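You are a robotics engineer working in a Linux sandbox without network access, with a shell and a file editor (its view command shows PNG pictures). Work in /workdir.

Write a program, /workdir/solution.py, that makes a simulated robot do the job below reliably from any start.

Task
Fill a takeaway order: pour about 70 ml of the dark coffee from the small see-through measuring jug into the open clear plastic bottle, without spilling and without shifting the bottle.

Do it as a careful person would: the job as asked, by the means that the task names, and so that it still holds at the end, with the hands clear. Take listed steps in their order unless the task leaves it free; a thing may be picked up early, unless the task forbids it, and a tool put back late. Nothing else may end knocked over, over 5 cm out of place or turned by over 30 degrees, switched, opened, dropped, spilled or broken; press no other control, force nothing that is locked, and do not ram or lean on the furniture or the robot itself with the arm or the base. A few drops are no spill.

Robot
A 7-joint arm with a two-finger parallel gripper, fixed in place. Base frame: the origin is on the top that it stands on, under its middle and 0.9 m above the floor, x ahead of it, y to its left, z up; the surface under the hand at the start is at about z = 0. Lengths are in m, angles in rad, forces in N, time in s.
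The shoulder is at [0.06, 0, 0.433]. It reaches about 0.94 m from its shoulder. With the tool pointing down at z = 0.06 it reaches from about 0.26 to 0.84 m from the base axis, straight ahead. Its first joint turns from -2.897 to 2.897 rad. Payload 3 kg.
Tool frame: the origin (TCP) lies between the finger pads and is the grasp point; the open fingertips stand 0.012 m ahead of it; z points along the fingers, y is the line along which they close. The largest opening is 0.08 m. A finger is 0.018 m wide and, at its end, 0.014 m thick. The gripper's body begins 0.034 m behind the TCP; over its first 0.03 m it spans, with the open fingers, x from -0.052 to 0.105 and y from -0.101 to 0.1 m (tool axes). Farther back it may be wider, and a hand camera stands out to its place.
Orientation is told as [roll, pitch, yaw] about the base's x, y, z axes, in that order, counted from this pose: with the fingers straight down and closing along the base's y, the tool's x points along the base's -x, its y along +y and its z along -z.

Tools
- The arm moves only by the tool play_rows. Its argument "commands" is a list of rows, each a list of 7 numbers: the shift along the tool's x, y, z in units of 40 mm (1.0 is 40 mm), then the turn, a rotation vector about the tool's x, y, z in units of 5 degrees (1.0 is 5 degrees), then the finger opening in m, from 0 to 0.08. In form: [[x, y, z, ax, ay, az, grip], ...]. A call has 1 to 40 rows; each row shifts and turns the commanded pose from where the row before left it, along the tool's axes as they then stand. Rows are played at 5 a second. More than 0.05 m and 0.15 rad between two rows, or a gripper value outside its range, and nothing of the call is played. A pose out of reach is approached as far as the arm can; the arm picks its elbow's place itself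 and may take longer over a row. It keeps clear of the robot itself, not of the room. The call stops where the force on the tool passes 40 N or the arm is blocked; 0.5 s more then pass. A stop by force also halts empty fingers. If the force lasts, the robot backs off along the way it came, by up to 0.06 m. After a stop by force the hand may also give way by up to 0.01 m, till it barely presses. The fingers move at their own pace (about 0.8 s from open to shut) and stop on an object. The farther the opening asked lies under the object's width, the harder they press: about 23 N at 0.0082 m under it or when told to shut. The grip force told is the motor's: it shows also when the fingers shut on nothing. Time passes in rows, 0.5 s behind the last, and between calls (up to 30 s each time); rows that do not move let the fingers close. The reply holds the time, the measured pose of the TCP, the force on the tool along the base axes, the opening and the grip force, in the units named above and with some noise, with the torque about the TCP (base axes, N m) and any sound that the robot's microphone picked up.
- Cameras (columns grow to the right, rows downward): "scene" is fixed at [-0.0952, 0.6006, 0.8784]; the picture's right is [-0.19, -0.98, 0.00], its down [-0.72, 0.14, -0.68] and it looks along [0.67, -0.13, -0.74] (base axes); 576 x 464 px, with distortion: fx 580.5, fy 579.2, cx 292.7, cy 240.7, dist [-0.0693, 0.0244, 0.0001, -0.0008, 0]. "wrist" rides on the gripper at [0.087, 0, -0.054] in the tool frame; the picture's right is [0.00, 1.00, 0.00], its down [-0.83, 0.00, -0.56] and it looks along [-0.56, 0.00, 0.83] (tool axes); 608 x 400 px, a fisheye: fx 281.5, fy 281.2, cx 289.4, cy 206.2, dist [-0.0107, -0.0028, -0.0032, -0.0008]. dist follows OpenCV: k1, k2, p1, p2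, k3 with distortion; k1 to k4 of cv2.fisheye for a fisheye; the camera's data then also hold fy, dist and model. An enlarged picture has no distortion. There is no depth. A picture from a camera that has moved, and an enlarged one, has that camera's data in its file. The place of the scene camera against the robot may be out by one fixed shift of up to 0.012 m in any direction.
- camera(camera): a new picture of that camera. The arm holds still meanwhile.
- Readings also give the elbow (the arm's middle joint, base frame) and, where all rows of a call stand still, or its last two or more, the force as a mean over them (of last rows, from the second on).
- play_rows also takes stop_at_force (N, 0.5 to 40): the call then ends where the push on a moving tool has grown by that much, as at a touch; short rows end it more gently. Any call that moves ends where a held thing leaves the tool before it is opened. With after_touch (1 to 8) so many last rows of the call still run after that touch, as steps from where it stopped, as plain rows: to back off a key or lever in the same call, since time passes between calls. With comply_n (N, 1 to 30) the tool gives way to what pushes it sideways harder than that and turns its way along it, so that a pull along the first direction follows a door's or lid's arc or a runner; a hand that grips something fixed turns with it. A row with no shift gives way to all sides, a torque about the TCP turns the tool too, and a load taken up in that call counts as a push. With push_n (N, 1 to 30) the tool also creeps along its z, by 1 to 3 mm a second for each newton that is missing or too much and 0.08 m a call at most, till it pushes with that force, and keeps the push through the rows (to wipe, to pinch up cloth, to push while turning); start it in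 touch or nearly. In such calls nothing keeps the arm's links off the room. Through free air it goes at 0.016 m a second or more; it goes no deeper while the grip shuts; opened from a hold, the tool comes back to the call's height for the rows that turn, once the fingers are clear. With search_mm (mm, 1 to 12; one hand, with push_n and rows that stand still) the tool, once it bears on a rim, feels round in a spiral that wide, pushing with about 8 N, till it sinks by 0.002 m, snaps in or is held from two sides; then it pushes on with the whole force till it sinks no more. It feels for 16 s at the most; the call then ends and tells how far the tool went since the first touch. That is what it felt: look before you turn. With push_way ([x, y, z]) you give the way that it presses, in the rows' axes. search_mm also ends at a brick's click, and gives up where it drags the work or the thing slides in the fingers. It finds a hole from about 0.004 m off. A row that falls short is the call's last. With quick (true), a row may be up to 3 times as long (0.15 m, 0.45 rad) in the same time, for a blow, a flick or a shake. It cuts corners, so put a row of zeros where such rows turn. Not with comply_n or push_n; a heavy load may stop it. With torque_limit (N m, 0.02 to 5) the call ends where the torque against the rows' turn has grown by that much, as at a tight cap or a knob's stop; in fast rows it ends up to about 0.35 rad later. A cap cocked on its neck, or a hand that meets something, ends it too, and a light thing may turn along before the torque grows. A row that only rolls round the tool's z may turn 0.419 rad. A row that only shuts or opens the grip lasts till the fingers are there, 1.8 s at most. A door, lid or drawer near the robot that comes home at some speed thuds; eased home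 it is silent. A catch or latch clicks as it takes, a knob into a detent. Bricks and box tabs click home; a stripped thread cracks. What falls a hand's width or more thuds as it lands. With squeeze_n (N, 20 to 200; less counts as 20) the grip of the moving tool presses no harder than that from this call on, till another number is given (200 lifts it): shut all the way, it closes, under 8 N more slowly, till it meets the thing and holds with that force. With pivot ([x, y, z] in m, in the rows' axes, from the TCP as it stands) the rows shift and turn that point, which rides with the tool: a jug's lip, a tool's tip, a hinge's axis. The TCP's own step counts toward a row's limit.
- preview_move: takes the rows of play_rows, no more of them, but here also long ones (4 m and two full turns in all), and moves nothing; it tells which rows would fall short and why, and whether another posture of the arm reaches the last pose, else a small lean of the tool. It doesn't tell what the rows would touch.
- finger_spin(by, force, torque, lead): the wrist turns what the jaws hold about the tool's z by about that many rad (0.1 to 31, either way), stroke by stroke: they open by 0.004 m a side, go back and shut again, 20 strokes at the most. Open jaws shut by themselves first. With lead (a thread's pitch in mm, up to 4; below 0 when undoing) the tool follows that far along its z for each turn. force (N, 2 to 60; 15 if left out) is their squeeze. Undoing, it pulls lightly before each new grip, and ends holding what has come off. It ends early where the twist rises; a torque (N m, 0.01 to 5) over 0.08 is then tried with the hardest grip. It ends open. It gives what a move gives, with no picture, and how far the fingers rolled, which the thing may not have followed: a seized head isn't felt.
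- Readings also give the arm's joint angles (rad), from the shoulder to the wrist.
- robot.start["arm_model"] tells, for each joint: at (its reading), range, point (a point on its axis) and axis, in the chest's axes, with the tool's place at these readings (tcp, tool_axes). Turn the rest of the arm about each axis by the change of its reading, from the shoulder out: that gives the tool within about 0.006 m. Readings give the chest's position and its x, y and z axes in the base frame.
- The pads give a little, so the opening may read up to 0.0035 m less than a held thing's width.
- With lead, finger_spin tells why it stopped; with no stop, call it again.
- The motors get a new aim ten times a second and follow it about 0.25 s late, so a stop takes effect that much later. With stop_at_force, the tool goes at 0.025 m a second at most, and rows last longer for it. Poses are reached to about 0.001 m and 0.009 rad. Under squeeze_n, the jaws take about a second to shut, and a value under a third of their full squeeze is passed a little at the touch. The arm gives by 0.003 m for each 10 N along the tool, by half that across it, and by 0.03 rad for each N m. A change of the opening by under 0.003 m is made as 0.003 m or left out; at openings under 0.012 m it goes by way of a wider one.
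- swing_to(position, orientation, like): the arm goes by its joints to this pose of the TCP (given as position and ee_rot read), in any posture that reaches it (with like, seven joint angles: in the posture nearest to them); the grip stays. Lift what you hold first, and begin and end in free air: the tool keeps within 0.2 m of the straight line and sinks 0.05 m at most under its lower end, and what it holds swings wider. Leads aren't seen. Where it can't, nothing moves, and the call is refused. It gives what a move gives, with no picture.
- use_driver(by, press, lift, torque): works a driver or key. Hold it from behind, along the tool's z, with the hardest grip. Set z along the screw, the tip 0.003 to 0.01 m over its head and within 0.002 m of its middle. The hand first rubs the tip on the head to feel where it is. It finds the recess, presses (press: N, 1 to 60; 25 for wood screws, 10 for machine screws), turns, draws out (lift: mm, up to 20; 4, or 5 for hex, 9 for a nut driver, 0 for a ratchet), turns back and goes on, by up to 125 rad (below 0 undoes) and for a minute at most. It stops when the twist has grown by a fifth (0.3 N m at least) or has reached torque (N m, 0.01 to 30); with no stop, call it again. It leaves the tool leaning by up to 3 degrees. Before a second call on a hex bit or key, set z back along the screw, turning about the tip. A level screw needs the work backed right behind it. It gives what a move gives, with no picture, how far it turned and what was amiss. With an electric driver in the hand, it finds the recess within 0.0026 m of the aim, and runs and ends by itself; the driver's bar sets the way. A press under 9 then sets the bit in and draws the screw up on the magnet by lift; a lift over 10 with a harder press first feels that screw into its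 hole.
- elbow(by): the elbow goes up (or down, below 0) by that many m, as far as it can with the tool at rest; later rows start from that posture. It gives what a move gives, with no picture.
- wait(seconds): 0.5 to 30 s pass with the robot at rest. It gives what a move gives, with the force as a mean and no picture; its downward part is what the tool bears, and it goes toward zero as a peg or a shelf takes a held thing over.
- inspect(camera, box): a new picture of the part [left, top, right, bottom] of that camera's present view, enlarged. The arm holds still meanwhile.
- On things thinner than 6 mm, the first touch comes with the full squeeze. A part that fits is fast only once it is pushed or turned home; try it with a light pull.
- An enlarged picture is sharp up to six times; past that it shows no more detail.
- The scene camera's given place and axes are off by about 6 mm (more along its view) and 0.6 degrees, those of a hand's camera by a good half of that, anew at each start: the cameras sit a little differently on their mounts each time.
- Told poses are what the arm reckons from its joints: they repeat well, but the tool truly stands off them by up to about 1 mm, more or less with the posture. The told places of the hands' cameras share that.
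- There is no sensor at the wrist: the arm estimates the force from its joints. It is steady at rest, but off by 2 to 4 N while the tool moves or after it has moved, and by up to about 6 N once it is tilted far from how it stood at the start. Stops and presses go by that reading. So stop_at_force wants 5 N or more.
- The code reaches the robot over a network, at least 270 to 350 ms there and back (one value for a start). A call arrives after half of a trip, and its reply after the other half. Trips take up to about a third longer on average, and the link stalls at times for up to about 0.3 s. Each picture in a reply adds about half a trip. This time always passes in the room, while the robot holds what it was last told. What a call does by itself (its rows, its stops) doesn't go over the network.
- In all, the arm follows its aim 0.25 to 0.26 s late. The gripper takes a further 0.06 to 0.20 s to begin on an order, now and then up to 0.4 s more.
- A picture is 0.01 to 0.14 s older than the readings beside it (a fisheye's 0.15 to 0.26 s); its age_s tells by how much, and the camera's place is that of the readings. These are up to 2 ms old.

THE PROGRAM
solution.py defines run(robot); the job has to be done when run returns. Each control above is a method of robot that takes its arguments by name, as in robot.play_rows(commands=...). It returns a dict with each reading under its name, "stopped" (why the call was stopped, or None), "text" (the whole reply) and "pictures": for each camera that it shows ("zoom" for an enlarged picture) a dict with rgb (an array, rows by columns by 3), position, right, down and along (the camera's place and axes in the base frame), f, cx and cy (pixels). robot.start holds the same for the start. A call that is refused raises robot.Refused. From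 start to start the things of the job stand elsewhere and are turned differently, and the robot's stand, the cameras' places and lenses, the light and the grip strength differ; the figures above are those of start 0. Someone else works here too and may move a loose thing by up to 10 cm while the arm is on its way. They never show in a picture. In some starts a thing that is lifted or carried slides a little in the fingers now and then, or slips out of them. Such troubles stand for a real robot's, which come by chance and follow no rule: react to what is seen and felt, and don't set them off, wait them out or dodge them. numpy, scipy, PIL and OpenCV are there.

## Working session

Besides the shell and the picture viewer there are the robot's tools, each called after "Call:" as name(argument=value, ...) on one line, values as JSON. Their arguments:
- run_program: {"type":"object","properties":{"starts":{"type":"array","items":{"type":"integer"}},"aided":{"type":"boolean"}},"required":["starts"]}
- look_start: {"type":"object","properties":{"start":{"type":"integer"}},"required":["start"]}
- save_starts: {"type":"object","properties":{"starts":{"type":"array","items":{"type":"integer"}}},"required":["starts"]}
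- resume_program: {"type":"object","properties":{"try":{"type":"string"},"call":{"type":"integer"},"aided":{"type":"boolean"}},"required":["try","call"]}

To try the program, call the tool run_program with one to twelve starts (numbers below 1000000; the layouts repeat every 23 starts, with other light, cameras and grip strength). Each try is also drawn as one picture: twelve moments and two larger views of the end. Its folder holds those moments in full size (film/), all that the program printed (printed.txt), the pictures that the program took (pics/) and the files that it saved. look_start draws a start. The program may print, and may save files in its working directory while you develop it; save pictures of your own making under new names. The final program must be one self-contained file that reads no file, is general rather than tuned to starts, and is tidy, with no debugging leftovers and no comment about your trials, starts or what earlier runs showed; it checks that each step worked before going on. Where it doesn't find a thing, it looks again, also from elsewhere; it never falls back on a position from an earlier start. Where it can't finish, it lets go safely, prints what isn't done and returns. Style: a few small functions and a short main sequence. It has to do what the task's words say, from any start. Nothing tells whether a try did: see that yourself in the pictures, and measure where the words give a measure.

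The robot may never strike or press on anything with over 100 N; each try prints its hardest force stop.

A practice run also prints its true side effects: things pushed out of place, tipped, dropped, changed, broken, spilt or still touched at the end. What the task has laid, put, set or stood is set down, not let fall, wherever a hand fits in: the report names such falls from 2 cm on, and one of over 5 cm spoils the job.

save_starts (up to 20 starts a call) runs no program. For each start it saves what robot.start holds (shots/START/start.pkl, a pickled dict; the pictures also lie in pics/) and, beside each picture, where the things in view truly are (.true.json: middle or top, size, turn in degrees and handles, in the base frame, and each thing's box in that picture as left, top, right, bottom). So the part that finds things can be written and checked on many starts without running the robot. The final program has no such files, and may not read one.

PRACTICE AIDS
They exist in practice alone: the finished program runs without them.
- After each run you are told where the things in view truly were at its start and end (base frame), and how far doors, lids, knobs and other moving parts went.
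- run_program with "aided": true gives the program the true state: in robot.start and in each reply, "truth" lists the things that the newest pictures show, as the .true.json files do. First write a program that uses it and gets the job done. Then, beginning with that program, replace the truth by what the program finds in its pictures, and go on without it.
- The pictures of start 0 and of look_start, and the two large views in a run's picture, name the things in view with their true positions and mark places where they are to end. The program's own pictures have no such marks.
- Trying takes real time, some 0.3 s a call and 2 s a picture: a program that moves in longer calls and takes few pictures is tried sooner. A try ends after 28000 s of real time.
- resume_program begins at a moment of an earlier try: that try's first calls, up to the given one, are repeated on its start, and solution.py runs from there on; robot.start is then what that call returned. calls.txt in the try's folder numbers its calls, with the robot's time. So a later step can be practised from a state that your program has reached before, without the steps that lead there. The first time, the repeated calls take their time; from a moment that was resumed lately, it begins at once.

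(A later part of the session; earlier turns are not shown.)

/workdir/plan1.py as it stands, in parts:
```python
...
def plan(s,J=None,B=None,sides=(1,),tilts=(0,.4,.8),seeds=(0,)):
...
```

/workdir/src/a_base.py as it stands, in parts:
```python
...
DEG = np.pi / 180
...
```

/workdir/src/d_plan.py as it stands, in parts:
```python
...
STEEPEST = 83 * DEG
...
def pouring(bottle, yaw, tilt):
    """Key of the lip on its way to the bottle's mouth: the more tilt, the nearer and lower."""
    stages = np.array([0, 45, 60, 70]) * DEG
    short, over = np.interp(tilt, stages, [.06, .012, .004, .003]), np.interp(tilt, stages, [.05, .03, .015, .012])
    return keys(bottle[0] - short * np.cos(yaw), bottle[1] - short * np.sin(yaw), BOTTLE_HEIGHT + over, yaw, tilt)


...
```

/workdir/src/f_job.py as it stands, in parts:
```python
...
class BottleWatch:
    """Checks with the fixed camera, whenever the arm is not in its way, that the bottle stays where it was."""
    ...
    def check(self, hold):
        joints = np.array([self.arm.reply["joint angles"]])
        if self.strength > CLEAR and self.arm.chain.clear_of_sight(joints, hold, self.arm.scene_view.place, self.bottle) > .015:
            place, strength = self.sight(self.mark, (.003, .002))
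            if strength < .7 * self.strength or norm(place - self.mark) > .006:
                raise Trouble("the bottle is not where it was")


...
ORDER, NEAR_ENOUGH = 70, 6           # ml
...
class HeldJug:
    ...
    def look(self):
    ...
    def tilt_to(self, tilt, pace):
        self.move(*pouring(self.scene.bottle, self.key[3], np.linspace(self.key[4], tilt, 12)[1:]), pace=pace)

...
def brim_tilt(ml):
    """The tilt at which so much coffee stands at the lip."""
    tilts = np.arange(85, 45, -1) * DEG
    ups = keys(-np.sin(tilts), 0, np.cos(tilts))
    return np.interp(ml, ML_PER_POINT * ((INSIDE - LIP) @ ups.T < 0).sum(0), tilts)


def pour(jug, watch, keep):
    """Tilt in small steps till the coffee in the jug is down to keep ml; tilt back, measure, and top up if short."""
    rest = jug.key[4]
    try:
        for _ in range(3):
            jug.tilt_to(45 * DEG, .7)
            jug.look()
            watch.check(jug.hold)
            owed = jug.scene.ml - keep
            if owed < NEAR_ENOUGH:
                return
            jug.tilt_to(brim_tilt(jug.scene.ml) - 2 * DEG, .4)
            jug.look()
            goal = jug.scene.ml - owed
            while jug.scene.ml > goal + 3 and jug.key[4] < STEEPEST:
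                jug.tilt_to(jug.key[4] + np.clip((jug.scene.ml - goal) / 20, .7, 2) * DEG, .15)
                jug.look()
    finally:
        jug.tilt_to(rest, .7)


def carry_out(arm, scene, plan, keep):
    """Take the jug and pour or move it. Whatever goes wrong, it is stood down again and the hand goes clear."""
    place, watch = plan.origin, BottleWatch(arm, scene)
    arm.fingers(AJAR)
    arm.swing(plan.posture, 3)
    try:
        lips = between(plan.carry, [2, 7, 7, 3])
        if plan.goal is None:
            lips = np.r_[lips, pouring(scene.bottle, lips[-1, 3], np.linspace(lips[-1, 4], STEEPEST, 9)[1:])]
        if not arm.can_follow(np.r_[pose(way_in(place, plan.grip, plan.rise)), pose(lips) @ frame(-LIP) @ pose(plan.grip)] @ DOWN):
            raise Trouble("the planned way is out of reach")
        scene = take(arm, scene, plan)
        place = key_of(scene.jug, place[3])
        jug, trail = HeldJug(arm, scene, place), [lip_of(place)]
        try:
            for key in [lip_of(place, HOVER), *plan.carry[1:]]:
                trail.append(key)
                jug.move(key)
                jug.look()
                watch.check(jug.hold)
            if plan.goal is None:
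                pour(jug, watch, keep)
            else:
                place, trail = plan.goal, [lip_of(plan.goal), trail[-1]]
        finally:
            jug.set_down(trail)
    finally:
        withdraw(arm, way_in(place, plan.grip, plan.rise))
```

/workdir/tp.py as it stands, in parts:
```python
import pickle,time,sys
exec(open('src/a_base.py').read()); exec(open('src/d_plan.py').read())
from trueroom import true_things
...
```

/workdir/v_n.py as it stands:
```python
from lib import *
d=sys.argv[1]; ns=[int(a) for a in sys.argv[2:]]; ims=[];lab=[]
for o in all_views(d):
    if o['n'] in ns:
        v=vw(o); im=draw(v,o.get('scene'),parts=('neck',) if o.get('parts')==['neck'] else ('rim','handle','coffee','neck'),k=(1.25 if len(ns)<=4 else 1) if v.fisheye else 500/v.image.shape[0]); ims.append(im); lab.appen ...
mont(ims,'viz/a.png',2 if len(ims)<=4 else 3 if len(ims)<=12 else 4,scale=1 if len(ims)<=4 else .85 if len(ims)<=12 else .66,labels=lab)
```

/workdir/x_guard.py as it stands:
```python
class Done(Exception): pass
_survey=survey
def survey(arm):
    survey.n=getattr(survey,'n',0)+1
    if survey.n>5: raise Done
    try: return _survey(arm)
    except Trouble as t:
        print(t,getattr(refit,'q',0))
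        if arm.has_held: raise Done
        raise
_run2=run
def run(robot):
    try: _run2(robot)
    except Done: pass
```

View /workdir/viz/a.png

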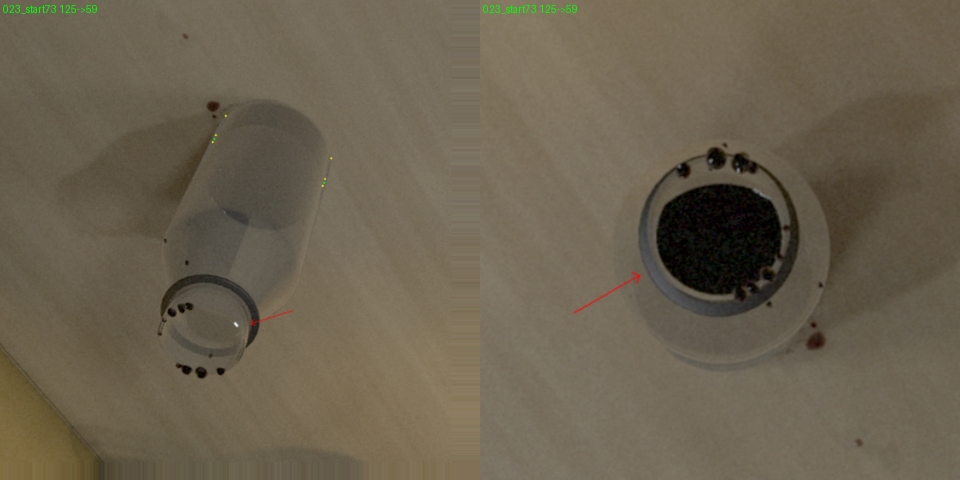

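```bash
cd /workdir && python - <<'E'
import re
p='src/d_plan.py'; s=open(p).read()
s=s.replace("[.06, .012, .004, .003]), np.interp(tilt, stages, [.05, .03, .015, .012])","[.06, .012, .007, .005]), np.interp(tilt, stages, [.05, .03, .012, .008])")
open(p,'w').write(s)
p='src/f_job.py'; s=open(p).read()
a=s.index('def pour(jug'); b=s.index('def carry_out')
s=s[:a]+'''def pour(jug, watch, owed):
    """Tilt in small steps till the owed ml have left the jug; tilt back, measure, and top up if short."""
    rest, keep = jug.key[4], None
    try:
        for _ in range(3):
            jug.tilt_to(45 * DEG, .7)
            jug.look()
            watch.check(jug.hold)
            keep = jug.scene.ml - owed if keep is None else keep
            owed = jug.scene.ml - keep
            if owed < NEAR_ENOUGH:
                return
            jug.tilt_to(brim_tilt(jug.scene.ml) - 2 * DEG, .4)
            jug.look()
            goal = jug.scene.ml - owed
            while jug.scene.ml > goal + 3 and jug.key[4] < STEEPEST:
                jug.tilt_to(jug.key[4] + np.clip((jug.scene.ml - goal) / 20, .7, 1.3) * DEG, .15)
                jug.look()
    finally:
        jug.tilt_to(rest, .7)


'''+s[b:]
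s=s.replace("    place, watch = plan.origin, BottleWatch(arm, scene)\n","    place, owed, watch = plan.origin, scene.ml - keep, BottleWatch(arm, scene)\n").replace("pour(jug, watch, keep)","pour(jug, watch, owed)")
open(p,'w').write(s)
E
./mk.sh x_log.py x_guard.py; cat t_plan.py t_stage.py t_hard.py t_tab.py trueroom.py
```

```text
927 solution.py
from lib import *
S=pickle.load(open('S.pkl','rb'))
def setup(s,true=False):
    d,corner,h=S[s]; sc=Scene(**d); room=Room.__new__(Room); room.corner=corner
    if true: h=true_height(s,*(corner[:2,None,None]+np.mgrid[:120,:120]*CELL))/CELL
    room.distance=CELL*(ndi.distance_transform_edt(np.arange(90)>=h[...,None])-.5)
    st=pickle.load(open(f'shots/{s%23}/start.pkl','rb')); return sc,Planner(Chain(st),np.array(st['pictures']['scene']['position']),room,sc)
def show(P,n=6):
    best={}
    for p in P: k=(round(p.grip[3]/DEG),round(-p.grip[4]/DEG)); best[k]=max(best.get(k,-9),p.score)
    return str(len(P))+' '+' '.join('%d/%d:%d'%(*k,round(v*1000)) for k,v in list(best.items())[:n])
def key_of(T): return np.r_[T[:2,3],0,yaw_of(T),0]
if __name__=='__main__':
  for s in sorted(S):
    sc,pl=setup(s); t=time.time(); P=pl.plans(key_of(sc.jug)); print(s%23,round(time.time()-t,1),show(P),P[0].posture.round(1) if P else '')
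from t_plan import *
def d(p): return '%s%d/%d:%.0f'%('P' if p.goal is None else 'M',round(p.grip[3]/DEG),round(-p.grip[4]/DEG),p.score*1000)+'(h%.0f)'%(100*(p.carry[1:4,2].max()-.121))
for s in sorted(S):
    if len(sys.argv)>1 and str(s%23) not in sys.argv[1:]: continue
    sc,pl=setup(s); t=time.time(); here=key_of(sc.jug); P=pl.towards_pouring(here); line='%2d %4.0fs '%(s%23,time.time()-t)+' '.join(d(p) for p in P)
    if P and P[0].goal is not None:
        g=P[0].goal; line+=' | by %.2f m %.0f deg'%(norm((g-here)[:2]),(g[3]-here[3])/DEG)
        pl.rest=perched(bearing(g)); line+=' then '+' '.join(d(p) for p in pl.plans(g)[:1]+pl.plans(g,here)[:1])
    print(line,flush=True)
from t_plan import *
def d(p): return '%s%d/%d:%.0f'%('P' if p.goal is None else 'M',round(p.grip[3]/DEG),round(-p.grip[4]/DEG),p.score*1000)+'(h%.0f)'%(100*(p.carry[1:4,2].max()-.121))
for s in sorted(S):
    if s%23 not in (3,6,10,22): continue
    for true in (False,True):
        sc,pl=setup(s,true); here=key_of(sc.jug)
        print(s%23,true,'direct',show(pl.plans(here,picks=12000,ways=20000)),'| stay',show(pl.plans(here,here,picks=12000,ways=3000)),flush=True)
        print('    ',*[d(p) for p in pl.towards_pouring(here)],flush=True)
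from t_plan import *
for s in sorted(S):
    sc,pl=setup(s); P=pl.plans(key_of(sc.jug))
    best={}
    for p in P: k=(round(p.grip[3]/DEG),round(-p.grip[4]/DEG)); best[k]=max(best.get(k,-9),p.score+.01*abs(p.grip[3])+.008*abs(p.grip[4]+55*DEG))
    j=sc.jug[:3,3]; b=sc.bottle
    print('%2d r%.2f/%.2f d%.2f y%4.0f'%(s%23,norm(j-SHOULDER),norm(b-SHOULDER),norm(j-b),wrap(yaw_of(sc.jug)-bearing(j))/DEG),' '.join('%3s'%(round(best[(0,l)]*1000) if (0,l) in best else '.') for l in (0,10,20,32,45,55,65)),'|',' | '.join(' '.join('%3s'%(round(best[(d,l)]*1000) if (d,l) in best else '.') for l in (35,50,65)) for d in(-28,28,-52,52)))
import numpy as np, geo
WY={0:.232,1:.232,2:.182,3:.132,4:.182,5:.182,6:.132,7:None,8:.182,9:.132,10:.232,11:.132,12:.182,13:.182,14:.132,15:.132,16:.182,17:.132,18:.182,19:.132,20:.182,21:.182,22:.132}
def true_height(s,X,Y):
    w=WY[s%23]
    if w is None:
        c,sn=np.cos(np.pi/4),np.sin(np.pi/4); dx,dy=X-.476,Y+.077
        X,Y=.392+c*dx-sn*dy,sn*dx+c*dy
    else: Y=Y-w
    H=np.zeros_like(X)
    def box(x0,x1,y0,y1,h): H[(X>x0)&(X<x1)&(Y>y0)&(Y<y1)&(H<h)]=h
    def cyl(x,y,r,h): H[(np.hypot(X-x,Y-y)<r)&(H<h)]=h
    box(.19,.594,-.17,.17,.115); box(.47,.594,-.17,.17,.28); cyl(.55,.02,.085,.36); cyl(.36,0,.125,.26); box(.15,.26,-.06,.06,.25)
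    box(.28,.52,.72,.93,.47); cyl(.55,.605,.04,.135); box(.54,.56,.52,.6,.1); cyl(.29,.608,.019,.016); box(.645,9,-9,9,2)
    return H
def true_things(s):
    T=geo.truth(s); j=T['measuring jug']; az=np.radians(j['yaw'])+np.pi
    return np.array([j['centre'][0]+.016*np.cos(az),j['centre'][1]+.016*np.sin(az),az]),np.array(T['takeaway bottle']['centre'][:2])
```

Call:
run_program(starts=[200,201])

```text
start 200: the program ran to its end; ended at 576 s after 307 calls; force stops 0; side effects: none; picture: runs/024_start200/film.png
truly, at the start (base frame, m): measuring jug middle [0.493, 0.479, 0.061], turned 6.0 degrees; takeaway bottle middle [0.23, 0.576, 0.084], turned -53.0 degrees
truly, at the end (base frame, m): measuring jug middle [0.352, 0.61, 0.061], turned -27.0 degrees; takeaway bottle middle [0.23, 0.576, 0.084], turned -53.0 degrees; waffle iron lid middle [0.361, 0.182, 0.227], turned to -0.0 degrees (shut 0.0, open 86.0); pastry brush middle [0.587, 0.243, 0.319], turned 12.0 degrees; steel dish middle [0.552, 0.202, 0.3], turned -90.0 degrees; butter lump middle [0.547, 0.179, 0.31], turned -90.0 degrees
truly, parts that move: waffle iron lid turns from 0 (shut) to 86 (open) degrees: -0 at the start, -0 to -0 on the way, -0 at the end; waffle heat dial turns from 0 (shut) to 210 (open) degrees: 0 at the start, 0 to 0 on the way, 0 at the end; blender speed dial turns from 0 (shut) to 120 (open) degrees: 0 at the start, 0 to 0 on the way, 0 at the end; frothing disc turns from 0 (shut) to 360 (open) degrees: 0 at the start, 0 to 0 on the way, 0 at the end; blender hood turns from 0 (shut) to 98 (open) degrees: -0 at the start, -0 to -0 on the way, -0 at the end; drive coupling turns from 0 (shut) to 360 (open) degrees: 0 at the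 start, 0 to 0 on the way, 0 at the end
t37 pour [0. 0.] 0.005 ml 115
Looking again, since the jug has slid far in the fingers.
t119 pour [0. 0.] 0.005 ml 115
Looking again, since the jug has slid far in the fingers.
t223 move [0. 0.] 0.005 ml 115
Looking again, since the handle is not between the fingers.
t326 move [0. 0.] 0.009 ml 116
t444 pour [  0. -32.] 0.025 ml 116

start 201: the program ran to its end; ended at 327 s after 194 calls; force stops 0; side effects: none; picture: runs/024_start201/film.png
truly, at the start (base frame, m): measuring jug middle [0.36, 0.411, 0.061], turned 48.0 degrees; takeaway bottle middle [0.311, 0.617, 0.084], turned 146.0 degrees; waffle iron lid middle [0.361, 0.132, 0.227], turned to -0.0 degrees (shut 0.0, open 86.0); waffle heat dial middle [0.182, 0.231, 0.064], turned to 0.0 degrees (shut 0.0, open 210.0)
truly, at the end (base frame, m): measuring jug middle [0.362, 0.412, 0.061], turned 48.0 degrees; takeaway bottle middle [0.311, 0.617, 0.084], turned 146.0 degrees; pastry brush middle [0.587, 0.193, 0.319], turned 12.0 degrees; waffle iron lid middle [0.361, 0.132, 0.227], turned to -0.0 degrees (shut 0.0, open 86.0); steel dish middle [0.552, 0.152, 0.3], turned -90.0 degrees; butter lump middle [0.547, 0.129, 0.31], turned -90.0 degrees
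truly, parts that move: waffle iron lid turns from 0 (shut) to 86 (open) degrees: -0 at the start, -0 to -0 on the way, -0 at the end; waffle heat dial turns from 0 (shut) to 210 (open) degrees: 0 at the start, 0 to 0 on the way, 0 at the end
t34 pour [  0. -32.] 0.024 ml 117
Looking again, since the jug has slid far in the fingers.
t145 pour [  0. -32.] 0.024 ml 115
Poured about 68 ml; the jug is back in its place.
```

```bash
cd /workdir; python showlog.py runs/024_start200 | grep -v neck; python showlog.py runs/024_start201 | grep -v neck; python v_bot.py runs/024_start200 runs/024_start201
```

```text
PLAN [0. 0.] goal None lift 0.02
#35 t61.2 tilt 0.0/0.7/None ml 117.6 q0.59 0.96 [ 0.7 -0.3 -0.3] [-0.1 -0.7 -0.2] w9.7 dJ 
#38 t64.3 tilt 0.0/0.6/None ml 113.6 q0.69 0.96 [-9.4 -0.3 19.9] [ 0.2 -1.  -0.1] w9.4 dJ 
#39 t64.3 tilt 0.0/0.8/None ml 114.5 q0.69 0.96 [-9.4 -0.3 19.7] [ 0.3 -1.1 -0.1] w9.4 dJ 
#41 t68.1 tilt 0.0/0.4/None ml 115.0 q0.70 0.96 [-9.5  0.1 19.7] [ 0.3 -1.3 -0.1] w9.4 dJ 
PLAN [0. 0.] goal None lift 0.02
#84 t144.6 tilt 0.0/1.2/None ml 117.4 q0.60 0.96 [-1.9  0.1  2.2] [ 0.4  1.4 -2.3] w9.7 dJ 
#87 t147.7 tilt 0.0/0.4/None ml 117.3 q0.60 0.96 [-2.   0.1  2.4] [ 0.6  1.4 -2.3] w9.7 dJ 
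#90 t152.8 tilt 2.7/3.8/None ml 9.2 q0.59 0.41 [-2.6  2.1 -0.3] [-0.3  0.3 -1.9] w9.2 dJ 
#93 t158.0 tilt 4.8/8.7/None ml 51.4 q0.58 0.69 [-16.1   3.4  13. ] [ 4.  -2.2 -1.5] w9.2 dJ 
#94 t158.0 tilt 4.8/10.0/None ml 85.3 q0.50 0.96 [-16.6   2.3  13.7] [ 7.8 -0.6 -1.7] w9.2 dJ 
#96 t164.7 tilt 2.7/7.3/None ml 108.8 q0.60 0.95 [-12.    1.1  17.6] [ 7.6 -5.3 -1.5] w9.2 dJ 
#98 t169.8 tilt 0.0/3.1/None ml 114.6 q0.68 0.96 [-15.5  -0.1  21.9] [ 6.3 -2.3 -1.9] w9.2 dJ 
#100 t172.5 tilt 0.0/0.5/None ml 115.6 q0.69 0.96 [-15.7  -0.1  21.5] [ 6.1 -2.3 -1.9] w9.2 dJ 
PLAN [0. 0.] goal [0.3 0.6 0.  2.7 0. ] lift 0.02
PLAN [0. 0.] goal [0.3 0.6 0.  2.7 0. ] lift 0.02
#185 t373.3 tilt 0.0/1.3/None ml 116.8 q0.63 0.96 [-1.7  0.1  1.9] [ 0.   1.3 -0.6] w9.7 dJ 
#188 t376.4 tilt 0.0/0.1/None ml 115.6 q0.64 0.95 [-2.3  0.3  1.9] [ 0.2  1.3 -0.6] w9.7 dJ 
#191 t380.5 tilt 0.1/0.3/None ml 115.9 q0.66 0.96 [-2.3  0.2  3.1] [ 0.3  1.4 -0.6] w9.7 dJ 
#194 t384.8 tilt 0.0/0.2/None ml 115.8 q0.64 0.96 [-2.9  0.3  2.6] [ 0.2  1.5 -0.6] w9.7 dJ 
#197 t387.6 tilt 0.0/0.2/None ml 116.5 q0.64 0.96 [-2.5  0.4  2.3] [ 0.2  1.6 -0.6] w9.7 dJ 
#199 t387.6 tilt 0.0/0.1/None ml 116.2 q0.63 0.96 [-2.5  0.4  2.3] [ 0.2  1.6 -0.6] w9.7 dJ 
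PLAN [  0. -32.] goal None lift 0.03
#245 t467.4 tilt 0.0/0.2/None ml 116.3 q0.58 0.96 [-0.7  0.2  0.4] [ 0.4  0.2 -0.2] w9.7 dJ 
#248 t470.6 tilt 0.0/0.2/None ml 116.5 q0.60 0.96 [-1.   0.2  0.6] [ 0.4  0.3 -0.2] w9.7 dJ 
#251 t476.3 tilt 17.0/17.5/None ml 115.6 q0.61 0.96 [-0.8  0.1 -0.1] [ 0.3 -0.1 -0.2] w9.7 dJ 
#254 t481.7 tilt 0.7/0.4/None ml 116.6 q0.61 0.96 [-1.2  0.   0.6] [ 0.3  0.4 -0.2] w9.7 dJ 
#257 t485.7 tilt 5.6/5.1/None ml 116.5 q0.61 0.96 [-0.7  0.1  0.8] [ 0.3  0.4 -0.2] w9.7 dJ 
#260 t492.8 tilt 45.0/46.1/None ml 112.9 q0.73 0.96 [ 0.   0.2 -0.3] [ 0.2 -0.6 -0.2] w9.7 dJ 
#263 t498.6 tilt 61.7/61.1/None ml 102.6 q0.76 0.96 [-0.8  0.2  0.1] [ 0.3 -0.  -0.2] w9.7 dJ 
#265 t501.7 tilt 63.0/63.1/None ml 103.9 q0.77 0.96 [-0.4  0.2  0.1] [ 0.2 -0.1 -0.2] w9.7 dJ 
#267 t504.7 tilt 64.3/63.9/None ml 104.3 q0.77 0.95 [-1.1  0.   0.4] [ 0.2  0.4 -0.3] w9.7 dJ 
#269 t507.6 tilt 65.6/65.3/None ml 105.6 q0.77 0.95 [-0.7  0.4  1. ] [ 0.2  0.5 -0.2] w9.7 dJ 
#271 t510.5 tilt 66.9/66.5/None ml 100.6 q0.78 0.95 [-1.4  0.3  1.7] [ 0.2  1.4 -0.2] w9.7 dJ 
#273 t513.4 tilt 68.2/67.7/None ml 88.9 q0.77 0.94 [-1.4  0.4  2.4] [-0.3  1.7 -0.2] w9.7 dJ 
#275 t516.4 tilt 69.5/70.6/None ml 72.4 q0.78 0.95 [-1.1  0.   1.4] [ 0.4  0.8 -0.2] w9.7 dJ 
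#277 t519.2 tilt 70.8/71.0/None ml 61.6 q0.78 0.95 [-1.7  0.1  1.5] [ 0.1  0.7 -0.2] w9.7 dJ 
#279 t522.2 tilt 72.1/71.4/None ml 57.7 q0.78 0.95 [-1.6  0.2  1.4] [ 0.1  1.  -0.2] w9.7 dJ 
#281 t525.2 tilt 73.4/74.5/None ml 44.5 q0.77 0.96 [-0.9  0.2  0.7] [ 0.4  0.1 -0.2] w9.4 dJ 
#283 t528.1 tilt 74.1/74.0/None ml 39.4 q0.78 0.95 [-0.6  0.1  0.7] [ 0.2  0.1 -0.2] w9.4 dJ 
#285 t530.8 tilt 74.8/74.5/None ml 36.4 q0.77 0.95 [-1.   0.3  0.7] [ 0.2  0.4 -0.2] w9.4 dJ 
#287 t533.5 tilt 75.5/76.2/None ml 31.0 q0.82 0.96 [-0.9  0.1 -0.1] [ 0.1 -0.2 -0.2] w9.4 dJ 
#289 t538.9 tilt 45.0/45.8/None ml 36.8 q0.73 0.95 [ 0.7  0.3 -0.7] [ 0.2 -1.  -0.2] w9.4 dJ 
#292 t546.1 tilt 5.6/4.7/None ml 41.3 q0.61 0.96 [-0.9  0.2  0.4] [ 0.3  0.1 -0.2] w9.4 dJ 
#294 t549.7 tilt 0.7/0.7/None ml 40.5 q0.61 0.96 [-0.9  0.1  0.5] [ 0.4  0.1 -0.2] w9.4 dJ 
#296 t554.6 tilt 17.0/17.1/None ml 39.8 q0.61 0.96 [-0.5  0.4  0.2] [ 0.2 -0.3 -0.2] w9.4 dJ 
#298 t559.8 tilt 0.0/0.1/None ml 39.7 q0.60 0.96 [-1.3  0.6  0.5] [ 0.5  0.  -0.1] w9.4 dJ 
#300 t562.2 tilt 0.0/0.1/None ml 39.8 q0.60 0.96 [-1.   0.6  0.5] [ 0.4  0.1 -0.1] w9.4 dJ 
PLAN [  0. -32.] goal None lift 0.03
#35 t56.2 tilt 0.0/0.2/None ml 121.0 q0.69 0.96 [-0.6 -0.   0.6] [ 0.2  0.2 -0. ] w9.6 dJ 
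#38 t59.0 tilt 0.0/0.2/None ml 121.6 q0.70 0.96 [-0.5  0.   1. ] [ 0.2  0.2 -0. ] w9.6 dJ 
#41 t65.8 tilt 8.8/8.7/None ml 120.7 q0.64 0.96 [-0.7 -0.1  0.4] [ 0.1  0.2 -0.1] w9.6 dJ 
#44 t72.8 tilt 2.8/5.0/None ml 117.7 q0.56 0.96 [-2.6  0.3  0.2] [ 0.4 -1.8  0.1] w9.6 dJ 
#47 t77.4 tilt 12.2/12.2/None ml 114.9 q0.50 0.96 [-7.5  0.5  0.3] [ 0.4 -1.9  0.1] w9.6 dJ 
#48 t77.4 tilt 12.2/12.3/None ml 115.3 q0.50 0.96 [-7.5  0.6  0.5] [ 0.5 -2.   0.1] w9.6 dJ 
#50 t81.9 tilt 2.8/6.1/None ml 117.5 q0.53 0.96 [-3.7  0.5  0.7] [ 0.4 -4.8  0.1] w9.6 dJ 
#52 t88.7 tilt 8.8/10.5/None ml 120.6 q0.66 0.96 [-1.5  0.4  1.2] [ 0.3 -6.8  0.1] w9.6 dJ 
#54 t95.2 tilt 0.0/2.8/None ml 118.9 q0.73 0.96 [-1.2  0.2  1.4] [ 0.1 -9.4 -0. ] w9.6 dJ 
#56 t97.8 tilt 0.0/2.5/None ml 119.1 q0.73 0.96 [-1.8  0.2  2.1] [ -0.1 -11.9  -0. ] w9.6 dJ 
PLAN [  0. -32.] goal None lift 0.03
#98 t168.2 tilt 0.0/0.1/None ml 121.2 q0.69 0.96 [-0.8  0.  -0. ] [0.  0.2 0.1] w9.9 dJ 
#101 t171.0 tilt 0.0/0.1/None ml 121.0 q0.69 0.96 [-1.   0.2 -0.3] [0.1 0.2 0.2] w9.9 dJ 
#104 t177.6 tilt 8.7/8.9/None ml 120.9 q0.64 0.96 [-1.3  0.1 -0.1] [-0.   0.1  0.1] w9.9 dJ 
#107 t184.3 tilt 17.4/17.6/None ml 119.4 q0.62 0.96 [-0.7  0.4 -0.7] [ 0.3 -0.   0.2] w9.9 dJ 
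#110 t187.9 tilt 19.4/19.2/None ml 120.5 q0.64 0.96 [-1.2  0.5 -0.3] [0.3 0.  0.3] w9.9 dJ 
#113 t193.2 tilt 45.0/45.4/None ml 116.3 q0.71 0.96 [-0.1  0.3 -1.4] [-0.  -0.3  0.2] w9.9 dJ 
#116 t198.5 tilt 61.4/62.0/None ml 102.8 q0.74 0.95 [-0.6  0.3 -1. ] [ 0.1 -0.8  0.2] w9.9 dJ 
#118 t201.3 tilt 62.7/61.6/None ml 106.1 q0.75 0.95 [-1.2  0.5 -0.5] [0.2 0.  0.2] w9.9 dJ 
#120 t204.1 tilt 64.0/63.5/None ml 110.1 q0.74 0.95 [-1.8  0.5 -0.1] [0.3 0.7 0.3] w9.9 dJ 
#122 t206.8 tilt 65.3/66.5/None ml 102.5 q0.75 0.95 [-0.2  0.7 -1.6] [ 0.2 -0.7  0.3] w9.9 dJ 
#124 t209.6 tilt 66.6/65.5/None ml 103.1 q0.75 0.95 [-1.6  0.4 -0.1] [0.3 0.4 0.3] w9.9 dJ 
#126 t212.3 tilt 67.9/67.0/None ml 100.6 q0.75 0.95 [-1.7  0.6  0.8] [0.2 1.1 0.3] w9.9 dJ 
#128 t215.2 tilt 69.2/67.3/None ml 88.6 q0.75 0.91 [-3.4  0.4  2.9] [-0.1  3.1  0.2] w9.6 dJ 
#130 t218.2 tilt 70.5/76.5/None ml 11.5 q0.74 0.54 [ 0.5  0.3 -3.9] [-1.  -2.6  0. ] w9.6 dJ 
#132 t223.7 tilt 45.0/42.6/None ml 58.0 q0.70 0.95 [-0.3  0.2 -1. ] [ 0.1 -0.3  0.1] w9.6 dJ 
#135 t230.4 tilt 68.0/67.9/None ml 48.5 q0.75 0.95 [-0.8  0.4 -0.9] [ 0.  -0.4  0.1] w9.6 dJ 
#137 t232.7 tilt 68.7/68.5/None ml 49.1 q0.75 0.95 [-1.   0.5 -0.6] [ 0.  -0.1  0.2] w9.6 dJ 
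#139 t235.1 tilt 69.4/68.6/None ml 50.7 q0.75 0.95 [-1.4  0.5  0.3] [0.2 0.5 0.2] w9.6 dJ 
#141 t237.6 tilt 70.1/70.8/None ml 49.6 q0.75 0.95 [-1.3  0.6  0.1] [0.2 0.2 0.2] w9.6 dJ 
#143 t239.9 tilt 70.8/70.7/None ml 49.4 q0.75 0.95 [-1.3  0.6 -0.2] [0.1 0.3 0.2] w9.6 dJ 
#145 t242.2 tilt 71.5/71.5/None ml 50.8 q0.75 0.95 [-2.   0.6 -0.9] [0.4 0.2 0.2] w9.6 dJ 
#147 t244.5 tilt 72.2/72.0/None ml 50.7 q0.75 0.95 [-1.   0.7 -0.2] [0.3 0.8 0.2] w9.6 dJ 
#149 t246.9 tilt 72.9/72.7/None ml 47.0 q0.74 0.95 [-1.9  0.6  0.1] [0.2 0.7 0.2] w9.6 dJ 
#151 t249.2 tilt 73.6/74.2/None ml 43.4 q0.75 0.95 [-1.1  0.5  0. ] [0.  0.4 0.1] w9.6 dJ 
#153 t251.7 tilt 74.3/74.4/None ml 37.7 q0.74 0.95 [-1.8  0.5  0.2] [0.1 0.4 0.2] w9.6 dJ 
#155 t256.8 tilt 45.0/45.4/None ml 45.5 q0.71 0.95 [-0.1  0.6 -1. ] [ 0.1 -0.2  0.2] w9.6 dJ 
#158 t262.0 tilt 19.4/19.4/None ml 50.0 q0.64 0.96 [-1.2  0.7 -0.5] [ 0.3 -0.1  0.2] w9.6 dJ 
#160 t265.1 tilt 17.4/17.6/None ml 49.0 q0.62 0.96 [-0.7  0.8 -0.8] [ 0.4 -0.   0.2] w9.6 dJ 
#162 t271.2 tilt 8.7/8.6/None ml 48.8 q0.64 0.96 [-1.   0.2 -0.3] [ 0.2 -0.   0.1] w9.6 dJ 
#164 t277.3 tilt 0.0/0.2/None ml 50.2 q0.70 0.96 [-0.6  0.3 -0.1] [ 0.1 -0.1  0.1] w9.6 dJ 
#166 t279.6 tilt 0.0/0.1/None ml 50.5 q0.70 0.96 [-0.8  0.3 -0.2] [ 0.2 -0.1  0.1] w9.6 dJ 
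```

View /workdir/viz/a.png

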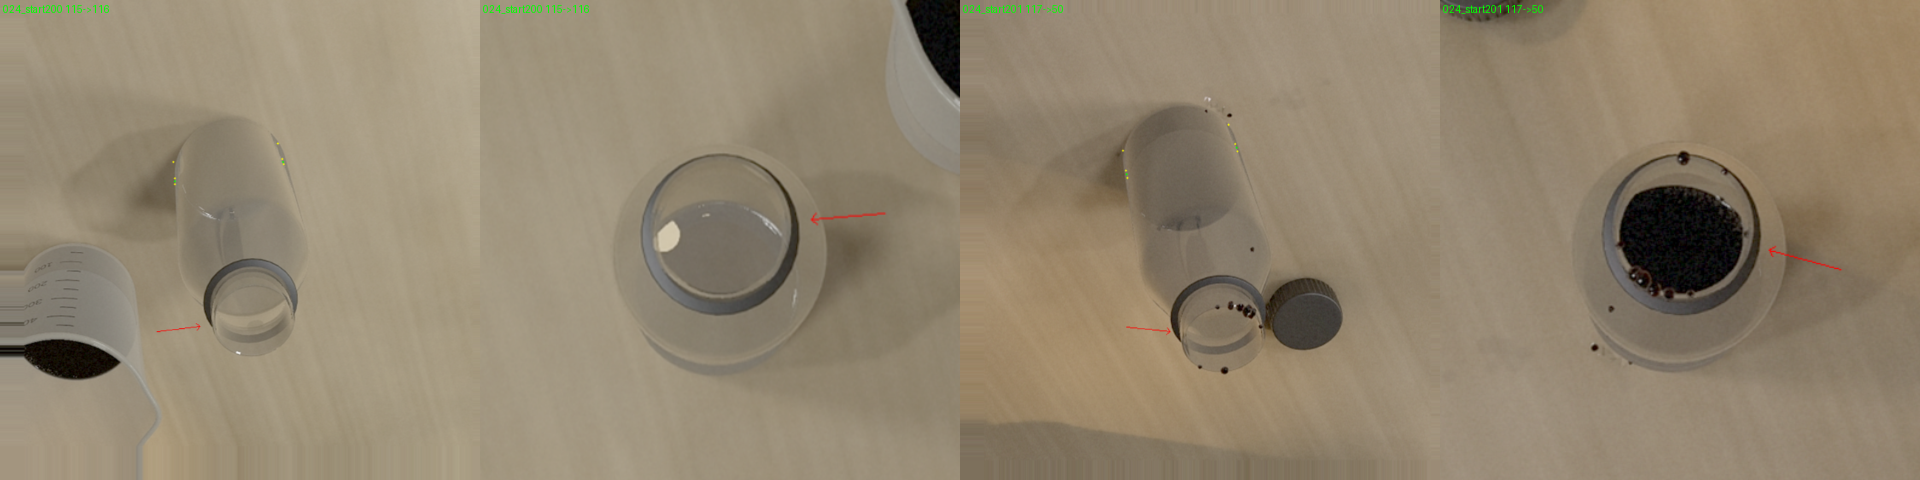

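```bash
cd /workdir && python v_n.py runs/024_start200 33 35 38 41 82 84 87 90 93 94 96 100 && cp viz/a.png viz/b.png; python v_n.py runs/024_start201 41 44 47 50 52 54 56 122 126 128 130 132; python showlog.py runs/024_start200 145 | sed -n '1,200p' | grep -v neck | awk 'NR<=45 || NR>60' | cut -c1-150 | head -75
```

```text
PLAN [0. 0.] goal None lift 0.02
     #23 play_rows t45.8 p[367. 356. 502.] F[ 1.2 -0.3  2.5] w0.0237 ff0 
     #24 swing_to t47.6 p[428. 417. 413.] F[0.2 0.9 0.6] w0.0237 ff0 
     #25 swing_to t49.3 p[490. 454. 308.] F[-0.3  0.9  0.2] w0.0237 ff0 
     #26 swing_to t50.9 p[544. 482. 230.] F[ 1.2 -0.1  1.1] w0.0237 ff0 
     #29 play_rows t54.2 p[544. 481. 139.] F[-0.3 -1.5  1.5] w0.0237 ff0 
     #31 play_rows t57.0 p[544. 483. 100.] F[ 1.3 -0.4  1.3] w0.0237 ff0 
     #32 play_rows t58.8 p[544. 483. 100.] F[ 1.4 -0.7  1.4] w0.0097 ff43 
     #34 play_rows t61.2 p[545. 483. 115.] F[ 0.4  0.9 -0.8] w0.0097 ff44 
#35 t61.2 tilt 0.0/0.7/None ml 117.6 q0.59 0.96 [ 0.7 -0.3 -0.3] [-0.1 -0.7 -0.2] w9.7 dJ 
     #37 play_rows t64.3 p[544. 482. 122.] F[ 0.4 -0.4 -1.1] w0.0094 ff43 
#38 t64.3 tilt 0.0/0.6/None ml 113.6 q0.69 0.96 [-9.4 -0.3 19.9] [ 0.2 -1.  -0.1] w9.4 dJ 
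#39 t64.3 tilt 0.0/0.8/None ml 114.5 q0.69 0.96 [-9.4 -0.3 19.7] [ 0.3 -1.1 -0.1] w9.4 dJ 
     #40 play_rows t68.1 p[536. 482. 134.] F[ 0.7 -0.1 -0.8] w0.0094 ff43 
#41 t68.1 tilt 0.0/0.4/None ml 115.0 q0.70 0.96 [-9.5  0.1 19.7] [ 0.3 -1.3 -0.1] w9.4 dJ 
     #42 play_rows t70.5 p[536. 482. 119.] F[0.4 0.4 1.1] w0.0094 ff43 
     #43 play_rows t72.2 p[536. 482. 119.] F[0.  0.  1.9] w0.0244 ff0 
     #44 play_rows t75.0 p[544. 482. 229.] F[0.9 0.4 0.4] w0.0244 ff0 
     #45 swing_to t76.7 p[502. 445. 316.] F[-0.5 -1.   0. ] w0.0244 ff0 
     #46 swing_to t78.4 p[449. 398. 418.] F[2.1 0.1 0.1] w0.0244 ff0 
     #47 swing_to t80.2 p[393. 332. 503.] F[0.7 0.8 1.2] w0.0244 ff0 
     #48 play_rows t82.3 p[393. 332. 502.] F[0.7 0.8 1.2] w0.0798 ff0 
     #49 swing_to t84.7 p[530.  -0. 503.] F[ 1.9 -0.5  1.2] w0.0798 ff0 
     #51 swing_to t88.1 p[507. 145. 502.] F[ 0.8 -0.6  1.5] w0.0798 ff0 
     #53 swing_to t90.7 p[440. 276. 502.] F[ 1.4 -1.1  0.3] w0.0798 ff0 
     #55 swing_to t93.3 p[336. 380. 502.] F[ 1.3 -0.2  1.9] w0.0798 ff0 
     #57 swing_to t95.8 p[205. 446. 503.] F[ 1.1 -0.1  1.6] w0.0798 ff0 
     #59 swing_to t99.2 p[ 60. 470. 502.] F[ 1.  -0.2  1.9] w0.0798 ff0 
     #61 swing_to t102.9 p[285. 413. 502.] F[-0.2 -0.2  1.4] w0.0798 ff0 
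     #64 swing_to t109.4 p[409. 402. 500.] F[0.8 0.5 0.3] w0.0798 ff0 
     #67 swing_to t112.5 p[198. 480. 500.] F[ 1.7 -0.2  0.4] w0.0798 ff0 
     #70 swing_to t119.0 p[368. 355. 502.] F[0.6 0.1 2.4] w0.0798 ff0 
PLAN [0. 0.] goal None lift 0.02
     #72 play_rows t128.5 p[368. 355. 502.] F[0.6 0.2 2.5] w0.0246 ff0 
     #73 swing_to t130.2 p[429. 399. 420.] F[ 0.  -0.3  2.4] w0.0246 ff0 
     #74 swing_to t132.0 p[493. 428. 343.] F[ 0.2 -0.6  0.9] w0.0246 ff0 
     #75 swing_to t133.6 p[544. 473. 326.] F[-0.1 -0.9  0.7] w0.0246 ff0 
     #78 play_rows t137.5 p[544. 472. 138.] F[ 1.  -1.   1.8] w0.0246 ff0 
     #80 play_rows t140.3 p[543. 472.  99.] F[ 0.8 -1.2  2.1] w0.0246 ff0 
     #81 play_rows t142.2 p[543. 472. 100.] F[ 1.  -1.2  2.4] w0.0097 ff44 
     #83 play_rows t144.6 p[543. 472. 115.] F[ 0.5 -0.6 -2.8] w0.0097 ff43 
#84 t144.6 tilt 0.0/1.2/None ml 117.4 q0.60 0.96 [-1.9  0.1  2.2] [ 0.4  1.4 -2.3] w9.7 dJ 
     #86 play_rows t147.7 p[542. 472. 124.] F[ 0.9 -0.8 -1.1] w0.0097 ff43 
#87 t147.7 tilt 0.0/0.4/None ml 117.3 q0.60 0.96 [-2.   0.1  2.4] [ 0.6  1.4 -2.3] w9.7 dJ 
     #89 play_rows t152.8 p[462. 576. 130.] F[ 0.2 -1.4  0.4] w0.0092 ff43 
     #106 swing_to t185.5 p[396. 327. 503.] F[ 0.7  0.5 -0.1] w0.0242 ff0 
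     #107 play_rows t187.6 p[396. 328. 502.] F[ 0.6  0.6 -0.4] w0.0800 ff0 
     #108 swing_to t189.9 p[530.  -0. 502.] F[-0.9  0.1  0.1] w0.0800 ff0 
     #110 swing_to t192.4 p[506. 146. 503.] F[ 0.1 -0.2  0.5] w0.0800 ff0 
     #112 swing_to t194.9 p[440. 277. 502.] F[0.8 0.4 2. ] w0.0800 ff0 
     #114 swing_to t197.5 p[336. 381. 502.] F[0.7 0.1 0.7] w0.0800 ff0 
     #116 swing_to t200.8 p[206. 447. 502.] F[0.7 0.  1.2] w0.0800 ff0 
     #118 swing_to t203.3 p[ 60. 470. 503.] F[ 0.8 -1.1  0.3] w0.0800 ff0 
     #120 swing_to t207.0 p[284. 413. 502.] F[ 0.3 -1.1  1. ] w0.0800 ff0 
     #123 swing_to t213.6 p[408. 400. 500.] F[ 0.3 -0.3  1.6] w0.0800 ff0 
     #126 swing_to t216.6 p[198. 480. 500.] F[2.1 0.4 0.1] w0.0800 ff0 
     #129 swing_to t223.0 p[368. 354. 503.] F[-0.8  1.1  0.9] w0.0800 ff0 
PLAN [0. 0.] goal [0.3 0.6 0.  2.7 0. ] lift 0.02
     #131 play_rows t255.8 p[368. 354. 503.] F[-0.8  1.1  0.8] w0.0244 ff0 
     #132 swing_to t257.3 p[429. 396. 440.] F[-0.3 -0.2  1.6] w0.0244 ff0 
     #133 swing_to t259.7 p[491. 424. 377.] F[-0.1 -0.2  0.5] w0.0244 ff0 
     #134 swing_to t261.3 p[542. 461. 355.] F[ 0.  -0.1  0.8] w0.0244 ff0 
     #137 play_rows t265.6 p[543. 460. 140.] F[ 0.8 -0.6  0.4] w0.0244 ff0 
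     #139 play_rows t268.4 p[542. 459.  99.] F[ 0.6  0.2 -0.1] w0.0244 ff0 
     #140 play_rows t270.3 p[542. 459.  99.] F[ 0.7  0.3 -0.2] w0.0000 ff31 
     #141 play_rows t272.2 p[542. 459.  99.] F[ 0.7  0.2 -0.1] w0.0239 ff0 
     #142 play_rows t274.4 p[543. 460. 140.] F[0.9 0.  0.8] w0.0239 ff0 
     #143 play_rows t277.4 p[543. 460. 356.] F[-0.2 -1.   0.7] w0.0239 ff0 
     #144 swing_to t279.0 p[504. 412. 385.] F[0.3 1.  0.3] w0.0239 ff0 
     #145 swing_to t280.6 p[453. 372. 445.] F[0.2 0.3 0.2] w0.0239 ff0 
```

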